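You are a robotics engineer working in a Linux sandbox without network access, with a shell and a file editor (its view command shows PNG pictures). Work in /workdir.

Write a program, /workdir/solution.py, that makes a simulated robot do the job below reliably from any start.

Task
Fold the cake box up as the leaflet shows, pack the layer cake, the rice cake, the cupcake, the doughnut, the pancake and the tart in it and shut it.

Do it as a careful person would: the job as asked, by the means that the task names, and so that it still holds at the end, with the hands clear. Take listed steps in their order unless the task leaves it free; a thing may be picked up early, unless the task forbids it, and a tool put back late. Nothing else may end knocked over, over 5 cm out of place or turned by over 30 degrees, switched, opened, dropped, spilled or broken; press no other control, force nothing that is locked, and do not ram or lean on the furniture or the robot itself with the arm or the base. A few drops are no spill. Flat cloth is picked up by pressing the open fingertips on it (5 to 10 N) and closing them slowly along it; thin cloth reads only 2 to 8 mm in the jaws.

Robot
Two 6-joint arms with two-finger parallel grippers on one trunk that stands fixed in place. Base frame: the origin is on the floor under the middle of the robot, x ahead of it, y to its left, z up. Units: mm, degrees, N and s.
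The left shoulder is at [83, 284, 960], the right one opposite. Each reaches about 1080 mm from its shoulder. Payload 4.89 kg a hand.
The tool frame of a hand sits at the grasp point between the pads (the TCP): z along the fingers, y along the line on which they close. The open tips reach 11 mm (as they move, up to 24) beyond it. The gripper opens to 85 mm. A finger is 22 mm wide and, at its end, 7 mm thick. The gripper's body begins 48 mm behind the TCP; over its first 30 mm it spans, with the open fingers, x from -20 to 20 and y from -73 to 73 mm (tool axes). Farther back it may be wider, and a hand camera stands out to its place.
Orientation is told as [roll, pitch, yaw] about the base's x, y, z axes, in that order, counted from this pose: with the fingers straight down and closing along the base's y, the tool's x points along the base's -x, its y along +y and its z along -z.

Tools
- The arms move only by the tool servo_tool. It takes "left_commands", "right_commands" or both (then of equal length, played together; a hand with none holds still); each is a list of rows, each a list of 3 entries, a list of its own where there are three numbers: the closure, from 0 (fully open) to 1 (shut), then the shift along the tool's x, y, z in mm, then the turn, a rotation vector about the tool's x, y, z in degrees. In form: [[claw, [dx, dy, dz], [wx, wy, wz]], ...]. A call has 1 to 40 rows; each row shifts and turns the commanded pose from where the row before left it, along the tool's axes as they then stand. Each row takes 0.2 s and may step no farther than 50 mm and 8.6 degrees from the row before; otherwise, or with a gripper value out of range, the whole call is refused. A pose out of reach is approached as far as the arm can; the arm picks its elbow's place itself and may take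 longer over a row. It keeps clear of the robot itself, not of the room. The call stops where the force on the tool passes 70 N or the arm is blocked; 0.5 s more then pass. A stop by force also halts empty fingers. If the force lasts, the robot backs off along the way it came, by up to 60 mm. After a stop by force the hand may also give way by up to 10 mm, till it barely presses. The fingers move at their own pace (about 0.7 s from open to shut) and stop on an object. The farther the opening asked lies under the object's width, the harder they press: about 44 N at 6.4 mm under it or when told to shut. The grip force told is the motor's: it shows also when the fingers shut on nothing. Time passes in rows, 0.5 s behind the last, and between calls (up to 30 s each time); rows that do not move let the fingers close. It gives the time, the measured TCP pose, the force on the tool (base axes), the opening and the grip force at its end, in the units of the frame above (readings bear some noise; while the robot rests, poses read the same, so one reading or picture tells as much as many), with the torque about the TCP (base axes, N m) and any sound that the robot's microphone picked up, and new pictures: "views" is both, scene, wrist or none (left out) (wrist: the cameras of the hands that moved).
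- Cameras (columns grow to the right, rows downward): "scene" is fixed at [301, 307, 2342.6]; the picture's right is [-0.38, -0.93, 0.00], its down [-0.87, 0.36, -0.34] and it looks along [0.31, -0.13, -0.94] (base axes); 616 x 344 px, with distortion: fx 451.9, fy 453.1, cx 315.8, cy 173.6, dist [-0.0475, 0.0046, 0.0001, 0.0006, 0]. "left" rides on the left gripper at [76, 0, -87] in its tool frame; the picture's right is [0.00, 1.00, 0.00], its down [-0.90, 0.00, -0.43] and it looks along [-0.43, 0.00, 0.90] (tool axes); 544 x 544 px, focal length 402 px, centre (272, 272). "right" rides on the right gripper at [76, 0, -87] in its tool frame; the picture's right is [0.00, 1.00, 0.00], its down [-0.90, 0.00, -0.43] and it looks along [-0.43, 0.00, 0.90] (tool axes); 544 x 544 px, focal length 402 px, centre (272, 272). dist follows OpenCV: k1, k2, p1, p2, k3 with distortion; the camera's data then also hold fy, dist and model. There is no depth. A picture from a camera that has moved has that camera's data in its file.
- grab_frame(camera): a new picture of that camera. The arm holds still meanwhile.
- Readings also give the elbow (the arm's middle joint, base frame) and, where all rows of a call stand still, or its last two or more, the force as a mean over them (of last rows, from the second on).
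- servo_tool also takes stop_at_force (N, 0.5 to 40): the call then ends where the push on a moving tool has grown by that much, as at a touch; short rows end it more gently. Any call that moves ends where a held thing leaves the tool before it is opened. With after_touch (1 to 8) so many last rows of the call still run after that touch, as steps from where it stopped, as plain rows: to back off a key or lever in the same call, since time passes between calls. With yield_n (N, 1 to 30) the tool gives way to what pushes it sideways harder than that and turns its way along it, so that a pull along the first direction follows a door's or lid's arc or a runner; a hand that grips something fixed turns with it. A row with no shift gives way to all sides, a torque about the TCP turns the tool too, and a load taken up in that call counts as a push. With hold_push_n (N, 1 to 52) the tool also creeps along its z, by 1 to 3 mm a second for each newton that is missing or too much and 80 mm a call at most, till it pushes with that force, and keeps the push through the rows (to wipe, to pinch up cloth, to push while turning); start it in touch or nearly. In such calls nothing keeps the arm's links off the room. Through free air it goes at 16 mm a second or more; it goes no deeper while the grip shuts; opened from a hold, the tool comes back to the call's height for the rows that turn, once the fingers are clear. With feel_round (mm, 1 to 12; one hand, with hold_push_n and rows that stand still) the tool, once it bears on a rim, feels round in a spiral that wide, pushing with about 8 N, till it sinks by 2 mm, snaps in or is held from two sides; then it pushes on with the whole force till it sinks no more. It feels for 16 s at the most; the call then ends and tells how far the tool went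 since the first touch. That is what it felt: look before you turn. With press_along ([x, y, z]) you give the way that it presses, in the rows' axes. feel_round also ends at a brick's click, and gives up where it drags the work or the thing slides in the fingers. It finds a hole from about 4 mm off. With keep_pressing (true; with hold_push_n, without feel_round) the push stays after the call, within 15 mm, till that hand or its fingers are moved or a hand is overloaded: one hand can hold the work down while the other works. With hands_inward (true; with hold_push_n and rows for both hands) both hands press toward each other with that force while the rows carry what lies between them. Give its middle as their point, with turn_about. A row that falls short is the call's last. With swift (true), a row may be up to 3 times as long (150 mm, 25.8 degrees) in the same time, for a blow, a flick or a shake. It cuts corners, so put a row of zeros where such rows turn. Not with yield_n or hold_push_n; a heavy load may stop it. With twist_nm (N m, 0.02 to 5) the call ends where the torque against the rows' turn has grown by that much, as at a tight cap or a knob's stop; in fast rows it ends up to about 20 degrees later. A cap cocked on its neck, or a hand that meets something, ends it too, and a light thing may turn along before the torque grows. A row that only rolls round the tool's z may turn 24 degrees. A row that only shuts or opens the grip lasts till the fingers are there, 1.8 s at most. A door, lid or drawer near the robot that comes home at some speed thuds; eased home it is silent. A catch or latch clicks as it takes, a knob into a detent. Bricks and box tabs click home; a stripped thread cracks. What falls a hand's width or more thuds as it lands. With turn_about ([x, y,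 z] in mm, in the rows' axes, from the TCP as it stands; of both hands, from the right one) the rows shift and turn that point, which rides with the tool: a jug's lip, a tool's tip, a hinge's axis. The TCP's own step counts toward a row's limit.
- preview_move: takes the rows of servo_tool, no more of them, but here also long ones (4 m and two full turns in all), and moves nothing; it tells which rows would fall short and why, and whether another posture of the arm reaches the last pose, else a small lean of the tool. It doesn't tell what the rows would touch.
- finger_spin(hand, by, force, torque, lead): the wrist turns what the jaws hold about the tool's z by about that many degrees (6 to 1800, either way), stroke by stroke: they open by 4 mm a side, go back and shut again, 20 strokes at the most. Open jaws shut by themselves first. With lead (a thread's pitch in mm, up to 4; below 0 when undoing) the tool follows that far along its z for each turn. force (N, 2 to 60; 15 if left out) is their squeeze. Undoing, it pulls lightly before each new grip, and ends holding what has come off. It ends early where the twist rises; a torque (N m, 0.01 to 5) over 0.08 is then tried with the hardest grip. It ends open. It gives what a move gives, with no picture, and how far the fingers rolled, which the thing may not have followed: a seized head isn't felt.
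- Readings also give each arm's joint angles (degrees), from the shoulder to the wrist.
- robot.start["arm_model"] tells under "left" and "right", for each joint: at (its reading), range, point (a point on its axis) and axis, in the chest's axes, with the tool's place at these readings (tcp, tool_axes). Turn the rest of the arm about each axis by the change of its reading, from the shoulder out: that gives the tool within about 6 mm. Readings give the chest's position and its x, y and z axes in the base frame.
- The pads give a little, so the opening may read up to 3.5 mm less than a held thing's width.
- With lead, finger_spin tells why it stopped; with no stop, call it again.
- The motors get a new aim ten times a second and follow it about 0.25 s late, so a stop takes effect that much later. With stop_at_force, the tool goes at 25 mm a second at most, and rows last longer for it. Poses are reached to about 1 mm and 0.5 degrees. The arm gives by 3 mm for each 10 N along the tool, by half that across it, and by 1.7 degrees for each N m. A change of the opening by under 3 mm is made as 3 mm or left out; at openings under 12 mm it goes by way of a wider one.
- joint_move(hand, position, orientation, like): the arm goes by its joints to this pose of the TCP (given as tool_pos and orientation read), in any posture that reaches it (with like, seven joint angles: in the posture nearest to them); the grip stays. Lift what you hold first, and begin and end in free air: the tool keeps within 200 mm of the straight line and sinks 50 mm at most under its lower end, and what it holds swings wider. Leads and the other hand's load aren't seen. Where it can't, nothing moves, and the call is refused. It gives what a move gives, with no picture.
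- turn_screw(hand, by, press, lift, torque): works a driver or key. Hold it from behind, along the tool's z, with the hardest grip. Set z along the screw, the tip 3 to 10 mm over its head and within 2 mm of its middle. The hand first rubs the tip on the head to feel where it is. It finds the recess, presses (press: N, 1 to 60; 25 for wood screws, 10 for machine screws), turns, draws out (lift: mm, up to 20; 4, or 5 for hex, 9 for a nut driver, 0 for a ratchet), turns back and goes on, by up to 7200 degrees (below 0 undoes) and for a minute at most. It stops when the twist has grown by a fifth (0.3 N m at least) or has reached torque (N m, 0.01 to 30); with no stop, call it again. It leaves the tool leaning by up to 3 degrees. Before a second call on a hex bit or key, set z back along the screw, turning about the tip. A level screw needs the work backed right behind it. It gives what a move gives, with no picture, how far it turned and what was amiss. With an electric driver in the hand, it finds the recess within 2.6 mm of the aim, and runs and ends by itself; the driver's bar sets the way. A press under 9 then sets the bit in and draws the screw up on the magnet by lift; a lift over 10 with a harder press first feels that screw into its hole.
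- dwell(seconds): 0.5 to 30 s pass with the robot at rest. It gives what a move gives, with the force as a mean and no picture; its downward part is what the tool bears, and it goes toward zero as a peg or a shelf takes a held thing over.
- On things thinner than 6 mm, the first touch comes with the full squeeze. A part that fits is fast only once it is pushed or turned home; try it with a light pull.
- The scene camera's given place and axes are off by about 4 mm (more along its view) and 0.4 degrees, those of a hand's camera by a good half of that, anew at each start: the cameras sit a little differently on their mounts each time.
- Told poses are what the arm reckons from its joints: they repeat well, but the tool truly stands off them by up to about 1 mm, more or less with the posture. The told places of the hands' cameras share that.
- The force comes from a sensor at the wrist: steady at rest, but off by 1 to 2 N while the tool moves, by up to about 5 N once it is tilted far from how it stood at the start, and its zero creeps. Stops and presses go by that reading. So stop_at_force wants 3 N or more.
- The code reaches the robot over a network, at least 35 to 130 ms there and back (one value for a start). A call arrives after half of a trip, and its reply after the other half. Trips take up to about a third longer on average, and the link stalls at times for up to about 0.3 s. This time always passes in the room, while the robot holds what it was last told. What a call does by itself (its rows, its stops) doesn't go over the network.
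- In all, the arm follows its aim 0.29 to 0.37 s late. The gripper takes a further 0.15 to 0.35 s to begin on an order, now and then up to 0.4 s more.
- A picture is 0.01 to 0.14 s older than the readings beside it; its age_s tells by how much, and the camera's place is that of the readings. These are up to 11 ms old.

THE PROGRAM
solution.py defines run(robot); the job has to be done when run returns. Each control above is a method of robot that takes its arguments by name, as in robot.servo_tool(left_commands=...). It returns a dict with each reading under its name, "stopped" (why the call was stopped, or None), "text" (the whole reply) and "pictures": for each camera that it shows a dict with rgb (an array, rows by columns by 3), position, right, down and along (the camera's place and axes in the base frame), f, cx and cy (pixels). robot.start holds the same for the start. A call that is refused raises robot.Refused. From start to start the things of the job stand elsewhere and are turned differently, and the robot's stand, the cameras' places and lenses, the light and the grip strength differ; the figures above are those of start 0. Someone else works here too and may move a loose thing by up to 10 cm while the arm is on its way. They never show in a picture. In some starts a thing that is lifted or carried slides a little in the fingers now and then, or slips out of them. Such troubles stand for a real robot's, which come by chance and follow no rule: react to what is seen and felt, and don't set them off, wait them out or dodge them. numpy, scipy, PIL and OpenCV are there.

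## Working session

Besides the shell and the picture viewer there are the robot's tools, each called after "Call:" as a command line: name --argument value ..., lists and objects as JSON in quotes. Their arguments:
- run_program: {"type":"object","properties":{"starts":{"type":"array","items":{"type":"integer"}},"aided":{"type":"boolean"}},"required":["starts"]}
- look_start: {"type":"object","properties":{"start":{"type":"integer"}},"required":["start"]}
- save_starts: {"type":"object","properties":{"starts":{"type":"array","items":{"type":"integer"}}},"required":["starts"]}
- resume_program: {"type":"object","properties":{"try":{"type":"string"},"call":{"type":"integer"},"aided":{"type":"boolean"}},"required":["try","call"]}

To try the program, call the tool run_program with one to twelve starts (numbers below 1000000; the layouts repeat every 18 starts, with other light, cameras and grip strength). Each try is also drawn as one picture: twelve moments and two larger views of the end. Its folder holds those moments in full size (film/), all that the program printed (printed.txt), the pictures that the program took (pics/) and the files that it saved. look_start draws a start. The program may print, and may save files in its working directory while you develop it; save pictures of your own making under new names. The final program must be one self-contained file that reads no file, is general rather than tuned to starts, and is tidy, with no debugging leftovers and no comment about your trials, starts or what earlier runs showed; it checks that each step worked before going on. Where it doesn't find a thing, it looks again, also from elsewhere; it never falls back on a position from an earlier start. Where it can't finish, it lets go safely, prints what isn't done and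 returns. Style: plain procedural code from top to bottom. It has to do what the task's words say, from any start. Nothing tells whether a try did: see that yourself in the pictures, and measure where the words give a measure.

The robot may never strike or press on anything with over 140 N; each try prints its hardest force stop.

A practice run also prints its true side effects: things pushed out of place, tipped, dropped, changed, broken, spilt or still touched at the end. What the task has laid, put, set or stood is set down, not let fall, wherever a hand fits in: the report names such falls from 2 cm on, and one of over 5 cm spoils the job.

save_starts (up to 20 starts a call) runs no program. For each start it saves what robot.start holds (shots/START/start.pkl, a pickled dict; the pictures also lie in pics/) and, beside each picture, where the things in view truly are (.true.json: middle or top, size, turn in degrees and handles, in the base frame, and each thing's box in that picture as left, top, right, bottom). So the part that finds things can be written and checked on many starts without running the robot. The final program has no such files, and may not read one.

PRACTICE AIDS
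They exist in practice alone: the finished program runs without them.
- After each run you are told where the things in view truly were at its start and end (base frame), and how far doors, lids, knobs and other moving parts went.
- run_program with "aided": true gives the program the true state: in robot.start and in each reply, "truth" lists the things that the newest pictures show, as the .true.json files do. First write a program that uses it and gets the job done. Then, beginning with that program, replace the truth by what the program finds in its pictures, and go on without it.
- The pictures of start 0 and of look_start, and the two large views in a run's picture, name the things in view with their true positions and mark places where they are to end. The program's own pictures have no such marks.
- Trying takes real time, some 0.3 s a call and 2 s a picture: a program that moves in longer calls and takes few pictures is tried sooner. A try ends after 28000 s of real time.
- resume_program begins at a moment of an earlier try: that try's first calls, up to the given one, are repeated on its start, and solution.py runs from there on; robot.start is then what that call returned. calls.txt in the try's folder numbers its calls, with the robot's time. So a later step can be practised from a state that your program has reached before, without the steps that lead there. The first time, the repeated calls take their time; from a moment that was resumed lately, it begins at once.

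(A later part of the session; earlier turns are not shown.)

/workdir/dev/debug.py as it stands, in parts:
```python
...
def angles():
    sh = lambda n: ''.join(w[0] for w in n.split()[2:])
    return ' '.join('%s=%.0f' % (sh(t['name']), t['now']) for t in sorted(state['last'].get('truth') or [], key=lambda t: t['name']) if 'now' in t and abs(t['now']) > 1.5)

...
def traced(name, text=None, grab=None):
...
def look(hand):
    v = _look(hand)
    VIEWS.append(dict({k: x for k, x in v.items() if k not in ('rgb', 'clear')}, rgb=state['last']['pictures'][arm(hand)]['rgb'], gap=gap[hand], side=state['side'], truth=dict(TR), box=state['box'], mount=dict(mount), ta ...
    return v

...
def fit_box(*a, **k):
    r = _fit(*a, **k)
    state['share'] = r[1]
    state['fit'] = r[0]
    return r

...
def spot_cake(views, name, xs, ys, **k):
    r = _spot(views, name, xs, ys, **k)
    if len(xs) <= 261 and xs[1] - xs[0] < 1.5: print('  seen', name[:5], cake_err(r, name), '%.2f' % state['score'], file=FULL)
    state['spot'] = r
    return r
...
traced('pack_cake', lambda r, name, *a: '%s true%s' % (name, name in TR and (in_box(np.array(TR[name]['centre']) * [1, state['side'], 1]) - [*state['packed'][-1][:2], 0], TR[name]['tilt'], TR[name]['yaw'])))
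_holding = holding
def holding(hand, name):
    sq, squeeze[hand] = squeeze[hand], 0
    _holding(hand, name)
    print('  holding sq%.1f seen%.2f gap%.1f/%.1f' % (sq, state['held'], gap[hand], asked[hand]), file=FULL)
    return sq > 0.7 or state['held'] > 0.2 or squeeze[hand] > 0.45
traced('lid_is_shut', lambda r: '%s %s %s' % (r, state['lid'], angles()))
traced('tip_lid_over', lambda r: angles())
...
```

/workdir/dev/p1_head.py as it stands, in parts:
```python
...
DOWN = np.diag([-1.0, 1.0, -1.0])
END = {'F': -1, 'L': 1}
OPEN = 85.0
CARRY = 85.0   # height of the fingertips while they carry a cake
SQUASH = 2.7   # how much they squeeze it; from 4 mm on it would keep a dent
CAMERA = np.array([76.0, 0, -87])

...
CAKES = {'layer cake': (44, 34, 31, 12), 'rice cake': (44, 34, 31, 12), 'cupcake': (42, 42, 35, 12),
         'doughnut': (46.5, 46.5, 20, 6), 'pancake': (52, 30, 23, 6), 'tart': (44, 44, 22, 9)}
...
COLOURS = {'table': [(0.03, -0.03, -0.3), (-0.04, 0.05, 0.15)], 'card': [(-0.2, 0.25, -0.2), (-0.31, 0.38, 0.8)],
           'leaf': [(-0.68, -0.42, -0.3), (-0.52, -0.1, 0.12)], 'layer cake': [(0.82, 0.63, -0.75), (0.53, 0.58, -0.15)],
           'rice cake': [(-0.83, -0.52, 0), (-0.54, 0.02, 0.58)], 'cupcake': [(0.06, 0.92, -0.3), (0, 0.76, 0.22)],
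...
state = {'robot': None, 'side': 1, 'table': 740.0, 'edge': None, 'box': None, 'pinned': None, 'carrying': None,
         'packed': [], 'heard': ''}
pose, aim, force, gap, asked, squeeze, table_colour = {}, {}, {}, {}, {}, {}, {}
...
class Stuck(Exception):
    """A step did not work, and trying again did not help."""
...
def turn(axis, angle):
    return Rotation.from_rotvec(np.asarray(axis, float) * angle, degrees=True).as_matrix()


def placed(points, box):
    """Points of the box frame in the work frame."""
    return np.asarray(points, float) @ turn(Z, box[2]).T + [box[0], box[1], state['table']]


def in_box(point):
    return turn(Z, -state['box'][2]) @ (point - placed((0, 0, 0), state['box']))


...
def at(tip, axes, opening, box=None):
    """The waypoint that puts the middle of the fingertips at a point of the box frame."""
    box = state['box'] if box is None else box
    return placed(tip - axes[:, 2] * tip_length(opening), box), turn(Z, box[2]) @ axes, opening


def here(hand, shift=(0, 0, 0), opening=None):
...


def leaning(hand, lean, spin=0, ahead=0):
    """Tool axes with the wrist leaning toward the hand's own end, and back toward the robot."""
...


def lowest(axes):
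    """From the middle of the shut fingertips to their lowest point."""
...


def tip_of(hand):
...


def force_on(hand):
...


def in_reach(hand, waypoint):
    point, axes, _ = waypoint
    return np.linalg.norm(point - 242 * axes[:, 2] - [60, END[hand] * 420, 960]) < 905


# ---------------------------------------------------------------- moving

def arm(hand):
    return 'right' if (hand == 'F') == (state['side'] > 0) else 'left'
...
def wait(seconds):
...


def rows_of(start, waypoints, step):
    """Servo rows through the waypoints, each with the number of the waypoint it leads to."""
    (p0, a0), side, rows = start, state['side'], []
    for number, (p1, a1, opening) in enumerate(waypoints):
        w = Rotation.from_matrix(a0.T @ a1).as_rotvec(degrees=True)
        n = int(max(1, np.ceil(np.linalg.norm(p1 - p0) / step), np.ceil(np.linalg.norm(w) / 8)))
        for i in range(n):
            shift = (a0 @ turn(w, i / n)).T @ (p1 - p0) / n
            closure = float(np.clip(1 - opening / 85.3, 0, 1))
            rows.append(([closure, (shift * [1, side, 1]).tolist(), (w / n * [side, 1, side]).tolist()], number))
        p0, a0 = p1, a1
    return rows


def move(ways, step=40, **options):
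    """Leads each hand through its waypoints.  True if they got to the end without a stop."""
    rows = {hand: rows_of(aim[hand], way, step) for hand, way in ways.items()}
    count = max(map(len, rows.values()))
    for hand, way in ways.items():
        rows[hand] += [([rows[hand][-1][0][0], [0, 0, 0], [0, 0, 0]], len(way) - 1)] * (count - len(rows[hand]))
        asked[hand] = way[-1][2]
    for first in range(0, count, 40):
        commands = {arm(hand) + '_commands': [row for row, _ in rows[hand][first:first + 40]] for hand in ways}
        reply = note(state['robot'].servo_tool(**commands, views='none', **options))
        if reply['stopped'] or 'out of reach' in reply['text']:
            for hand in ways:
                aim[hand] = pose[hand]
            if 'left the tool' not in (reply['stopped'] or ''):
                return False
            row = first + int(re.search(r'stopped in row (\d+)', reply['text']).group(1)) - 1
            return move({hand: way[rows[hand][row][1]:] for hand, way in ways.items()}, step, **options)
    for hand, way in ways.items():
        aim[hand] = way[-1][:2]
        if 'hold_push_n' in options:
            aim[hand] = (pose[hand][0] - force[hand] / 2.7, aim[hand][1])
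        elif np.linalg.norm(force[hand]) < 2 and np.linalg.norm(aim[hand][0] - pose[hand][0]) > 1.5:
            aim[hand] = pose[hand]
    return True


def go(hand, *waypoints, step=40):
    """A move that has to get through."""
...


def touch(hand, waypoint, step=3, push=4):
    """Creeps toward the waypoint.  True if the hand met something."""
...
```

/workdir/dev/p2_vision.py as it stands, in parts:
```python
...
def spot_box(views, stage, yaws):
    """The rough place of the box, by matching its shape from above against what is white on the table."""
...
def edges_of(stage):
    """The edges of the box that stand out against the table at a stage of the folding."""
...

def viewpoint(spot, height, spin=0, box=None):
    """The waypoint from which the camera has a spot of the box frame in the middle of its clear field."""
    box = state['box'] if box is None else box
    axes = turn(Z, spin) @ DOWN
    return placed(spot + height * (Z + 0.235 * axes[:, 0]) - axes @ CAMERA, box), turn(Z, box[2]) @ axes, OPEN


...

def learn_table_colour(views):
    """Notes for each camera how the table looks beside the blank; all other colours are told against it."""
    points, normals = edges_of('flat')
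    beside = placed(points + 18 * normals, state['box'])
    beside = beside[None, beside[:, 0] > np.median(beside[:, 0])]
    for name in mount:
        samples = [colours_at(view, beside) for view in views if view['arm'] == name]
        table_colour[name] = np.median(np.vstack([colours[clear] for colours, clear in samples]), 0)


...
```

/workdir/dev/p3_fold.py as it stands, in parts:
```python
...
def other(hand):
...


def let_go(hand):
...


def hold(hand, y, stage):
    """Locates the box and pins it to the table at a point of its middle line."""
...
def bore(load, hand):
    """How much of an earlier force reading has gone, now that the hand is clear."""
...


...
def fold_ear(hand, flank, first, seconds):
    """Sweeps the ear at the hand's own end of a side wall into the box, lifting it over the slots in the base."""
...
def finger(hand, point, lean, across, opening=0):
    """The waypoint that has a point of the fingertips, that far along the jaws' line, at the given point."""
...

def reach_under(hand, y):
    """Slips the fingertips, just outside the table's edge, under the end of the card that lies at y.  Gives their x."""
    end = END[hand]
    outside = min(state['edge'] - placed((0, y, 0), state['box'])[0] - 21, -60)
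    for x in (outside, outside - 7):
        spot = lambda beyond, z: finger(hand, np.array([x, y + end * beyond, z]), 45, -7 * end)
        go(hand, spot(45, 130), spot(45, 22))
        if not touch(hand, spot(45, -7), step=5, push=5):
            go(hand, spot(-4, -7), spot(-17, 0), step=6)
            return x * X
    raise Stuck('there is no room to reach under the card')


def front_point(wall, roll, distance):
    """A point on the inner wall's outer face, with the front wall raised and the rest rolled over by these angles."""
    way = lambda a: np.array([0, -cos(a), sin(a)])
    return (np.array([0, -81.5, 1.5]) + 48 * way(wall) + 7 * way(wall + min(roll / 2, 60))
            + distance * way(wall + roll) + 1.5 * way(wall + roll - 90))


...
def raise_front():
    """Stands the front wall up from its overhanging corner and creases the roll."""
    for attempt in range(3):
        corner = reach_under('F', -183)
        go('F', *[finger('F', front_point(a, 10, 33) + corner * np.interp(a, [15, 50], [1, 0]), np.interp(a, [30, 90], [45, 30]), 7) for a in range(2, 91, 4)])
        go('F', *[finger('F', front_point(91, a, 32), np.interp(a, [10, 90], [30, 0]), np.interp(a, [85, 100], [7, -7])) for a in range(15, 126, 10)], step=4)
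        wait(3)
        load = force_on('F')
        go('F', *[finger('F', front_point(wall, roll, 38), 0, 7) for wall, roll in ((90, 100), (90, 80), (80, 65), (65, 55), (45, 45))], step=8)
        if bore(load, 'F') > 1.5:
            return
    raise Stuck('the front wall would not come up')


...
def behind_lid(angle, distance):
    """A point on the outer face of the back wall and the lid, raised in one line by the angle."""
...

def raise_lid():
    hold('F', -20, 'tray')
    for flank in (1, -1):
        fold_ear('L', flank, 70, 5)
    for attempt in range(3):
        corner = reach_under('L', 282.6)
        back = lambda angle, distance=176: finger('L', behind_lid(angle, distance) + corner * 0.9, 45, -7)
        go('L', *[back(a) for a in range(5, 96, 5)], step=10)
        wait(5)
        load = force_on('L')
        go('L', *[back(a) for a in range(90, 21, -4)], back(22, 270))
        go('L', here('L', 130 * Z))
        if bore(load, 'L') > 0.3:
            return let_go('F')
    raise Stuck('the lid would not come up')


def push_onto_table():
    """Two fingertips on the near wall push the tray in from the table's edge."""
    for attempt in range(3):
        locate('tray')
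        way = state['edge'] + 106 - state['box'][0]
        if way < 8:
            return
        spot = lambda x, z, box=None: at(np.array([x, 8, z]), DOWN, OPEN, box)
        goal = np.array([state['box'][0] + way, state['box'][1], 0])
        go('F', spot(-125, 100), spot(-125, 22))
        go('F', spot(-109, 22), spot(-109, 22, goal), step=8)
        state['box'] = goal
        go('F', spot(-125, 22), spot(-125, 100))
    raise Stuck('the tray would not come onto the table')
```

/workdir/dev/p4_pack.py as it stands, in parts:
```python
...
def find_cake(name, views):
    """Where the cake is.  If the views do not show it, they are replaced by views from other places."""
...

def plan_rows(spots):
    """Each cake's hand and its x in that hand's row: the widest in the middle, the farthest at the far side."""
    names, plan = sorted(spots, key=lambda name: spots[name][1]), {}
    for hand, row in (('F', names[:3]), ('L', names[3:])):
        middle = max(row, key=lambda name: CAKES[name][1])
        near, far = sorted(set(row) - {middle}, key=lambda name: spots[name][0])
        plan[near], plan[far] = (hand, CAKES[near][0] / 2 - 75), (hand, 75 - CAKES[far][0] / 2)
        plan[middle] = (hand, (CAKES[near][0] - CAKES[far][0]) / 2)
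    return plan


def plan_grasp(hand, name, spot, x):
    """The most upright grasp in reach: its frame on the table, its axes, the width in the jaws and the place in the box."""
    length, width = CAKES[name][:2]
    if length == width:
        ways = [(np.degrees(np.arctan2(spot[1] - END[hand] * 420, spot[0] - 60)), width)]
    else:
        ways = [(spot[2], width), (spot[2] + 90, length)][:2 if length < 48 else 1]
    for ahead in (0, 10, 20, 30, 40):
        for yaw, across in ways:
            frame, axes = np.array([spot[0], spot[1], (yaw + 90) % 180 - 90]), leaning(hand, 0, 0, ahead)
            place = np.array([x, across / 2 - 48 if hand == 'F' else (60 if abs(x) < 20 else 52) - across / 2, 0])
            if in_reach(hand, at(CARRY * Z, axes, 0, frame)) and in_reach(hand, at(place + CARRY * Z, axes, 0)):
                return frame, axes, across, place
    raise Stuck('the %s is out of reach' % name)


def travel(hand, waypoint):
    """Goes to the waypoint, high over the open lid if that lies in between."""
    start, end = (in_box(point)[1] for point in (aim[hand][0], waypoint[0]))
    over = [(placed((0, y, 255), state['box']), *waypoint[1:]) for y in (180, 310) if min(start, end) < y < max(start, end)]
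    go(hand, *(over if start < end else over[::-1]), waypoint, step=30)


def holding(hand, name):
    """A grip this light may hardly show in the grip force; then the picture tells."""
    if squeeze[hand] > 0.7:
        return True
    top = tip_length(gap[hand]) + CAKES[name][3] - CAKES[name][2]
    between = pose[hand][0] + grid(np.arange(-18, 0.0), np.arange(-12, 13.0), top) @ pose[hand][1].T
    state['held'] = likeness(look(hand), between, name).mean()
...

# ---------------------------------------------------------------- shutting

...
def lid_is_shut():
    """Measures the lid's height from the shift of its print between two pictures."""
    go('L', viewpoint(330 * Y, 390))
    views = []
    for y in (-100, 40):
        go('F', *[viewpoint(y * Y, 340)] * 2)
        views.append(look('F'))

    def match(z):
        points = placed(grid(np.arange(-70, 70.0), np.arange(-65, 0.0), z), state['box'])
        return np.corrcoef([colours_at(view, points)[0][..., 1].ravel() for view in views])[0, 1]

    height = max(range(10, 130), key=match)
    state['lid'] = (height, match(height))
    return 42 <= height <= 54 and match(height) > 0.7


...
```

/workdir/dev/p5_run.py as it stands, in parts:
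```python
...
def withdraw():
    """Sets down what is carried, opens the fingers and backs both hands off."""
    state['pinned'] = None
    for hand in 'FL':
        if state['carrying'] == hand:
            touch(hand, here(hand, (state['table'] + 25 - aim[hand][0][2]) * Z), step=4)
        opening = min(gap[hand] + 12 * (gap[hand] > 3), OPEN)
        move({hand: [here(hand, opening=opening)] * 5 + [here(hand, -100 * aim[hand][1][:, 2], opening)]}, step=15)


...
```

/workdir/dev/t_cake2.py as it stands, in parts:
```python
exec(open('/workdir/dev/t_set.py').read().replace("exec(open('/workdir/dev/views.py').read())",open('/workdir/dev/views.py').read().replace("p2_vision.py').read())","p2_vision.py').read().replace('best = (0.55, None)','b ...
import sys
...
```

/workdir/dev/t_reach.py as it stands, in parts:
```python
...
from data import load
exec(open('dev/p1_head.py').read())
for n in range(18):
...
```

```bash
cd /workdir && mkdir -p old && cp dev/p[0-9]_*.py dev/debug.py old/ && python3 - <<'E'
import re
def sub(path, old, new, count=1):
    s=open(path).read()
    assert old in s, (path, old[:60])
    open(path,'w').write(s.replace(old,new,count))
P1,P2,P3,P4,P5=['/workdir/dev/'+n for n in ('p1_head.py','p2_vision.py','p3_fold.py','p4_pack.py','p5_run.py')]
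sub(P1,"""CARRY = 85.0   # height of the fingertips while they carry a cake
SQUASH = 2.7   # how much they squeeze it; from 4 mm on it would keep a dent
""","""HOVER = 160.0  # height of the fingertips while the camera looks at a cake, clear of the hand's shadow
CARRY = 78.0   # their height while they carry it
SQUASH = 2.7   # how much they squeeze it; from 4 mm on it would keep a dent
""")
sub(P1,"(0.53, 0.58, -0.15)]","(0.18, 0.48, 0.25)]")
sub(P1,"""[60, END[hand] * 420, 960]) < 905
""","""[60, END[hand] * 420, 960]) < 905


def first_in_reach(hand, waypoints):
    return next((waypoint for waypoint in waypoints if in_reach(hand, waypoint)), waypoints[-1])
""")
sub(P1,"""def rows_of(start""",'''def holding(hand):
    """A light grip hardly stands out from the noise of the grip force, so readings are summed till the case is plain."""
    excess = squeeze[hand] - 0.3
    for reading in range(12):
        if not -1 < excess < 0.5:
            break
        wait(0.5)
        excess += squeeze[hand] - 0.3
    return excess > 0


def rows_of(start''')
sub(P1,"""            if 'left the tool' not in (reply['stopped'] or ''):
""","""            if 'left the tool' not in (reply['stopped'] or '') or (state['carrying'] and not holding(state['carrying'])):
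""")
s=open(P2).read()
a=s.index('def viewpoint('); b=s.index('def learn_table_colour')
s=s[:a]+'''def viewpoint(hand, y, height, spin=0):
    """The waypoint from which the camera has a spot on the box's middle line in the middle of its clear field."""
    axes, box = turn(Z, spin) @ DOWN, state['box']
    offset = height * (Z + 0.235 * axes[:, 0]) - axes @ CAMERA
    tilts = [turn(Y, -ahead) for ahead in (0, 4, 8, 12, 16)]
    return first_in_reach(hand, [(placed(y * Y + tilt @ offset, box), turn(Z, box[2]) @ tilt @ axes, OPEN) for tilt in tilts])


def look_over_box(stage, height=390, spin=0):
    ends = {'F': -50 if stage == 'tray' else -90, 'L': 210}
    move({hand: [viewpoint(hand, ends[hand], height, spin)] * 2 for hand in 'FL'})
    return [look(hand) for hand in 'FL']


def locate(stage):
    """Measures where the box is, searching the whole table if it is not where it was."""
    edges = edges_of(stage)
    for height in (390, 450, 350, 500):
        views = look_over_box(stage, height)
        fits = [fit_box(views, edges, state['box'])]
        if fits[0][1] < 0.8:
            rough = spot_box(views, stage, range(-45, 46, 3))
            fits += [fit_box(views, edges, start + [0, y, 0], (14, 6, 3)) for start in (fits[0][0], rough) for y in (-20, 0, 20)]
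        box, share = max(fits, key=lambda fit: fit[1])
        if share >= 0.5:
            shift, state['box'] = np.abs(box - state['box']).max(), box
            if shift < 30:
                return dict(zip('FL', views))
    raise Stuck('the box was not found')


'''+s[b:]
open(P2,'w').write(s)

s=open(P3).read()
a=s.index('def reach_under('); b=s.index('def front_point(')
s=s[:a]+'''def reach_under_front():
    """Slips the fingertips, just outside the table's edge, under the card's front end.  Gives their x."""
    outside = min(state['edge'] - placed((0, -183, 0), state['box'])[0] - 28, -60)
    for x in (outside, outside - 7):
        spot = lambda y, z: finger('F', np.array([x, y, z]), 45, 7)
        go('F', spot(-215, 130), spot(-215, 22))
        if not touch('F', spot(-215, -26), step=5, push=5):
            go('F', spot(-171, -26), spot(-170, -5), step=6)
            return x * X
    raise Stuck('there is no room to reach under the card')


'''+s[b:]
s=s.replace("corner = reach_under('F', -183)","corner = reach_under_front()")
a=s.index('def raise_lid('); b=s.index('def push_onto_table(')
s=s[:a]+'''def lift_lid_by_wing():
    """Leaves the lid standing far enough off the table for a finger to get under it."""
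    axes = leaning('L', 30, 90, 8)

    def grip(angle, opening, back=0):
        tip = turn(X, angle) @ ([90.3, 146, 14] - back * axes[:, 2]) + [0, 81.5, 1.5]
        return at(tip, turn(X, angle) @ axes, opening)

    for attempt in range(3):
        go('L', grip(0, 30, 110), grip(0, 30, 50))
        if not touch('L', grip(0, 30), step=5):
            go('L', *[grip(0, 0)] * 6, *[grip(a, 0) for a in range(3, 67, 3)])
            wait(4)
            load = force_on('L')
            go('L', *[grip(a, 0) for a in range(62, 25, -4)], *[grip(26, 30)] * 6, grip(26, 30, 80))
            if bore(load, 'L') > 0.3:
                return
    raise Stuck('the lid could not be taken by its wing')


def raise_lid():
    hold('F', -20, 'tray')
    for flank in (1, -1):
        fold_ear('L', flank, 70, 5)
    back = lambda angle, distance=176: finger('L', behind_lid(angle, distance), 45, -7)
    for attempt in range(3):
        lift_lid_by_wing()
        go('L', back(35, 300), back(14, 235), back(12))
        go('L', *[back(a) for a in range(15, 96, 5)], step=10)
        wait(5)
        load = force_on('L')
        go('L', *[back(a) for a in range(90, 21, -4)], back(22, 270))
        go('L', here('L', 130 * Z))
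        if bore(load, 'L') > 0.3:
            return let_go('F')
    raise Stuck('the lid would not come up')


'''+s[b:]
open(P3,'w').write(s)

s=open(P4).read()
a=s.index('def plan_rows('); b=s.index('# ---------------------------------------------------------------- shutting')
s=s[:a]+'''def plan_rows(spots):
    """Each cake's hand and its x in that hand's row.  The widest goes in the middle.  A cake that can
    only be reached with a slanting hand goes to the far side, where the hand clears the near wall."""
    halfway, plan = np.median([spot[1] for spot in spots.values()]), {}
    for hand in 'FL':
        row = sorted(spots, key=lambda name: END[hand] * (spots[name][1] - halfway) < 0)[:3]
        middle = max(row, key=lambda name: CAKES[name][1])
        row.remove(middle)
        near, far = sorted(row, key=lambda name: not in_reach(hand, at(HOVER * Z, leaning(hand, 0, 0, 10), 0, spots[name] * [1, 1, 0])))
        plan[near], plan[far] = (hand, CAKES[near][0] / 2 - 75), (hand, 75 - CAKES[far][0] / 2)
        plan[middle] = (hand, (CAKES[near][0] - CAKES[far][0]) / 2)
    return plan


def plan_grasp(hand, name, spot, x):
    """The most upright grasp in reach: its frame on the table, its axes, the width in the jaws and the place in the box."""
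    length, width = CAKES[name][:2]
    if length == width and in_tray(spot):
        ways = [(state['box'][2], width)]
    elif length == width:
        ways = [(np.degrees(np.arctan2(spot[1] - END[hand] * 420, spot[0] - 60)), width)]
    else:
        ways = [(spot[2], width), (spot[2] + 90, length)][:2 if length < 48 else 1]
    for ahead in (0, 10, 20, 30, 40):
        for yaw, across in ways:
            frame, axes = np.array([spot[0], spot[1], (yaw + 90) % 180 - 90]), leaning(hand, 0, 0, ahead)
            place = np.array([x, across / 2 - 48 if hand == 'F' else (60 if abs(x) < 20 else 52) - across / 2, 0])
            if in_reach(hand, at(CARRY * Z, axes, 0, frame)) and in_reach(hand, at(place + CARRY * Z, axes, 0)):
                return frame, axes, across, place
    raise Stuck('the %s is out of reach' % name)


def in_tray(spot):
    return (np.abs(in_box([spot[0], spot[1], 0])[:2]) < [96, 81]).all()


def hover(hand, frame, axes, opening):
    """The waypoint for a look at what lies under the frame's origin."""
    return first_in_reach(hand, [at(HOVER * Z, turn(turn(Z, -frame[2]) @ Y, -ahead) @ axes, opening, frame) for ahead in (0, 5, 10, 15)])


def close_in(hand, name, spot, x):
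    """Brings the open fingers right over the cake, and follows it if it has been moved.  Gives where it is, or None."""
    seen_near = lambda spot: spot_cake([look(hand)], name, spot[0] + np.arange(-130, 131), spot[1] + np.arange(-130, 131),
                                       foot=3 if in_tray(spot) else 10)
    apart = lambda one, another: np.inf if another is None else np.linalg.norm(one[:2] - another[:2])
    for attempt in range(4):
        frame, axes, across, _ = plan_grasp(hand, name, spot, x)
        go(hand, hover(hand, frame, axes, across + 16))
        aimed, spot = spot, seen_near(spot)
        if spot is None:
            return None
        if apart(aimed, spot) < 25:
            frame, axes, across, _ = plan_grasp(hand, name, spot, x)
            go(hand, *[at(z * Z, axes, across + 16, frame) for z in (120, 62, 62)], step=25)
            if (attempt and apart(aimed, spot) < 4) or apart(spot, seen_near(spot)) < 7:
                return spot
            go(hand, here(hand, 50 * Z))


def pick(hand, name, spot, x):
    """Lifts the cake in a grip too light to dent it.  Gives the fingertips' places for it in the box and where it was, or None."""
    frame, axes, across, place = plan_grasp(hand, name, spot, x)
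    above = lambda z, opening=across + 16: at(z * Z, axes, opening, frame)
    touch(hand, above(-3), push=3)
    low = tip_of(hand)[2]
    foot = 3 if in_tray(spot) else low + lowest(axes)[2]
    height = max(foot + CAKES[name][3], low + 2)
    if foot < 15 and height < foot + CAKES[name][2] - 8:
        go(hand, *[above(height, across + 2)] * 5)
        go(hand, *[above(height, across - SQUASH)] * 7)
        go(hand, above(CARRY, asked[hand]), step=12)
        if holding(hand):
            return (place + (3 + height - foot) * Z, axes, state['box']), (height * Z, axes, frame)


def way_to_row(hand, x):
    """A low way into the box: straight over the front wall, or round the lid's far side and over the side wall."""
    corners = [(x, -130)] if hand == 'F' else [(128, 330), (128, 230), (128, 70)]
    return [first_in_reach(hand, [at(np.array([*corner, CARRY + 2 * ahead]), leaning(hand, 0, 0, ahead), asked[hand]) for ahead in (0, 10, 20, 30)])
            for corner in corners if END[hand] * (tip_of(hand)[1] - corner[1]) > 0]


def set_down(hand, way, tip, axes, frame):
    """Carries the cake along the way and lowers it onto a place.  False if it slipped out or met something."""
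    over = lambda z: at(np.array([*tip[:2], z]), axes, asked[hand], frame)
    if move({hand: way + [over(CARRY)]}) and holding(hand) and not touch(hand, over(tip[2] + 14), step=5, push=4):
        touch(hand, over(tip[2] - 0.5), step=1.5, push=3)
        return True
    return False


def carry(hand, name, spot, x):
    """Takes the cake to its place, or back if that is blocked.  True if it was set down in the box."""
    places, stands = pick(hand, name, spot, x), False
    if places:
        state['carrying'], way = hand, way_to_row(hand, x)
        stands = set_down(hand, way, *places[0])
        if not stands and holding(hand):
            back = [here(hand, (CARRY - tip_of(hand)[2]) * Z)] + way[::-1]
            if not set_down(hand, back, *places[1]) and holding(hand):
                raise Stuck('there is no room to set the %s down' % name)
        state['carrying'] = None
        go(hand, *[here(hand, opening=asked[hand] + 8)] * 6)
    go(hand, here(hand, 45 * Z), step=12)
    return stands


def pack_cake(name, spot, hand, x):
    """A cake that slipped from the fingers is taken up again, wherever it came to lie."""
    for attempt in range(5):
        move({other(hand): [viewpoint(other(hand), -330 * END[hand], 390)]})
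        seen = close_in(hand, name, spot, x)
        stands = seen is not None and carry(hand, name, seen, x)
        place = plan_grasp(hand, name, spot if seen is None else seen, x)[3]
        move({hand: [here(hand, (HOVER - tip_of(hand)[2]) * Z, 60)] * 2})
        views = [look(hand), *locate('tray').values()]
        goal = placed(place, state['box'])
        spot = spot_cake(views, name, goal[0] + np.arange(-50, 51), goal[1] + np.arange(-50, 51), foot=3)
        spot = find_cake(name, views) if spot is None else spot
        if (stands and np.abs(spot[:2] - goal[:2]).max() < 9) or (attempt > 1 and in_tray(spot)):
            return state['packed'].append(in_box([spot[0], spot[1], state['table']]))
    raise Stuck('the %s would not go into the box' % name)


def pack_cakes():
    views = []
    spots = {name: find_cake(name, views) for name in CAKES}
    plan = plan_rows(spots)
    locate('tray')
    for name, spot in spots.items():
        pack_cake(name, spot, *plan[name])


'''+s[b:]
s=s.replace("go('L', viewpoint(330 * Y, 390))","move({'L': [viewpoint('L', 330, 390)]})").replace("go('F', *[viewpoint(y * Y, 340)] * 2)","move({'F': [viewpoint('F', y, 340)] * 2})")
open(P4,'w').write(s)
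sub(P5,"""            touch(hand, here(hand, (state['table'] + 25 - aim[hand][0][2]) * Z), step=4)
""","""            touch(hand, here(hand, (state['table'] + 25 - aim[hand][0][2]) * Z), step=4)
            state['carrying'] = None
""")
s=open('/workdir/dev/debug.py').read()
a=s.index('_holding = holding'); b=s.index("traced('lid_is_shut'")
s=s[:a]+"traced('holding', lambda r, hand: '%s sq%.1f' % (r, squeeze[hand]))\ntraced('set_down', lambda r, hand, *a: '%s %s' % (r, tip_of(hand)))\ntraced('lift_lid_by_wing', lambda r: angles())\n"+s[b:]
open('/workdir/dev/debug.py','w').write(s)
E
dev/mk.sh dev/debug.py; cat dev/t_reach.py
```

```text
1196 solution.py
import sys; sys.path.insert(0,'dev')
from data import load
exec(open('dev/p1_head.py').read())
for n in range(18):
    s,T=load(n); side=1 if abs(T['cake box']['yaw'])<90 else -1
    out=[]
    for name,(l,w,h,g) in CAKES.items():
        t=T[name]; c=np.array(t['centre'],float)*[1,side,1]; yaw=(side*t['yaw']+90)%180-90
        hand='L' if c[1]>0 else 'F'
        rad=np.degrees(np.arctan2(c[1]-END[hand]*420,c[0]-60))
        def d(yaw,a):
            ax=turn(Z,yaw)@turn(Y,-a)@DOWN
            return max(np.linalg.norm(np.array([c[0],c[1],z])-264*ax[:,2]-[60,END[hand]*420,960]) for z in (760,825))
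        if l==w: yaw=rad
        a=next((a for a in (0,10,20,30,40) if d(yaw,a)<905),None)
        a2=next((a for a in (0,10,20,30,40) if d((yaw)%180-90,a)<905),None)
        out.append('%s%s(%.0f,%.0f)y%.0f d%.0f a%s%s'%(name[:3],hand,c[0],c[1],yaw,d(0,0),a,'' if a==0 or l==w else '/%s'%a2))
    print(n,side,' '.join(o for o in out if not o.endswith('a0')))
```

```bash
cd /workdir && wc -l dev/p[0-9]*.py dev/debug.py; nproc
```

```text
  210 dev/p1_head.py
  223 dev/p2_vision.py
  386 dev/p3_fold.py
  223 dev/p4_pack.py
   36 dev/p5_run.py
  118 dev/debug.py
 1196 total
2
```

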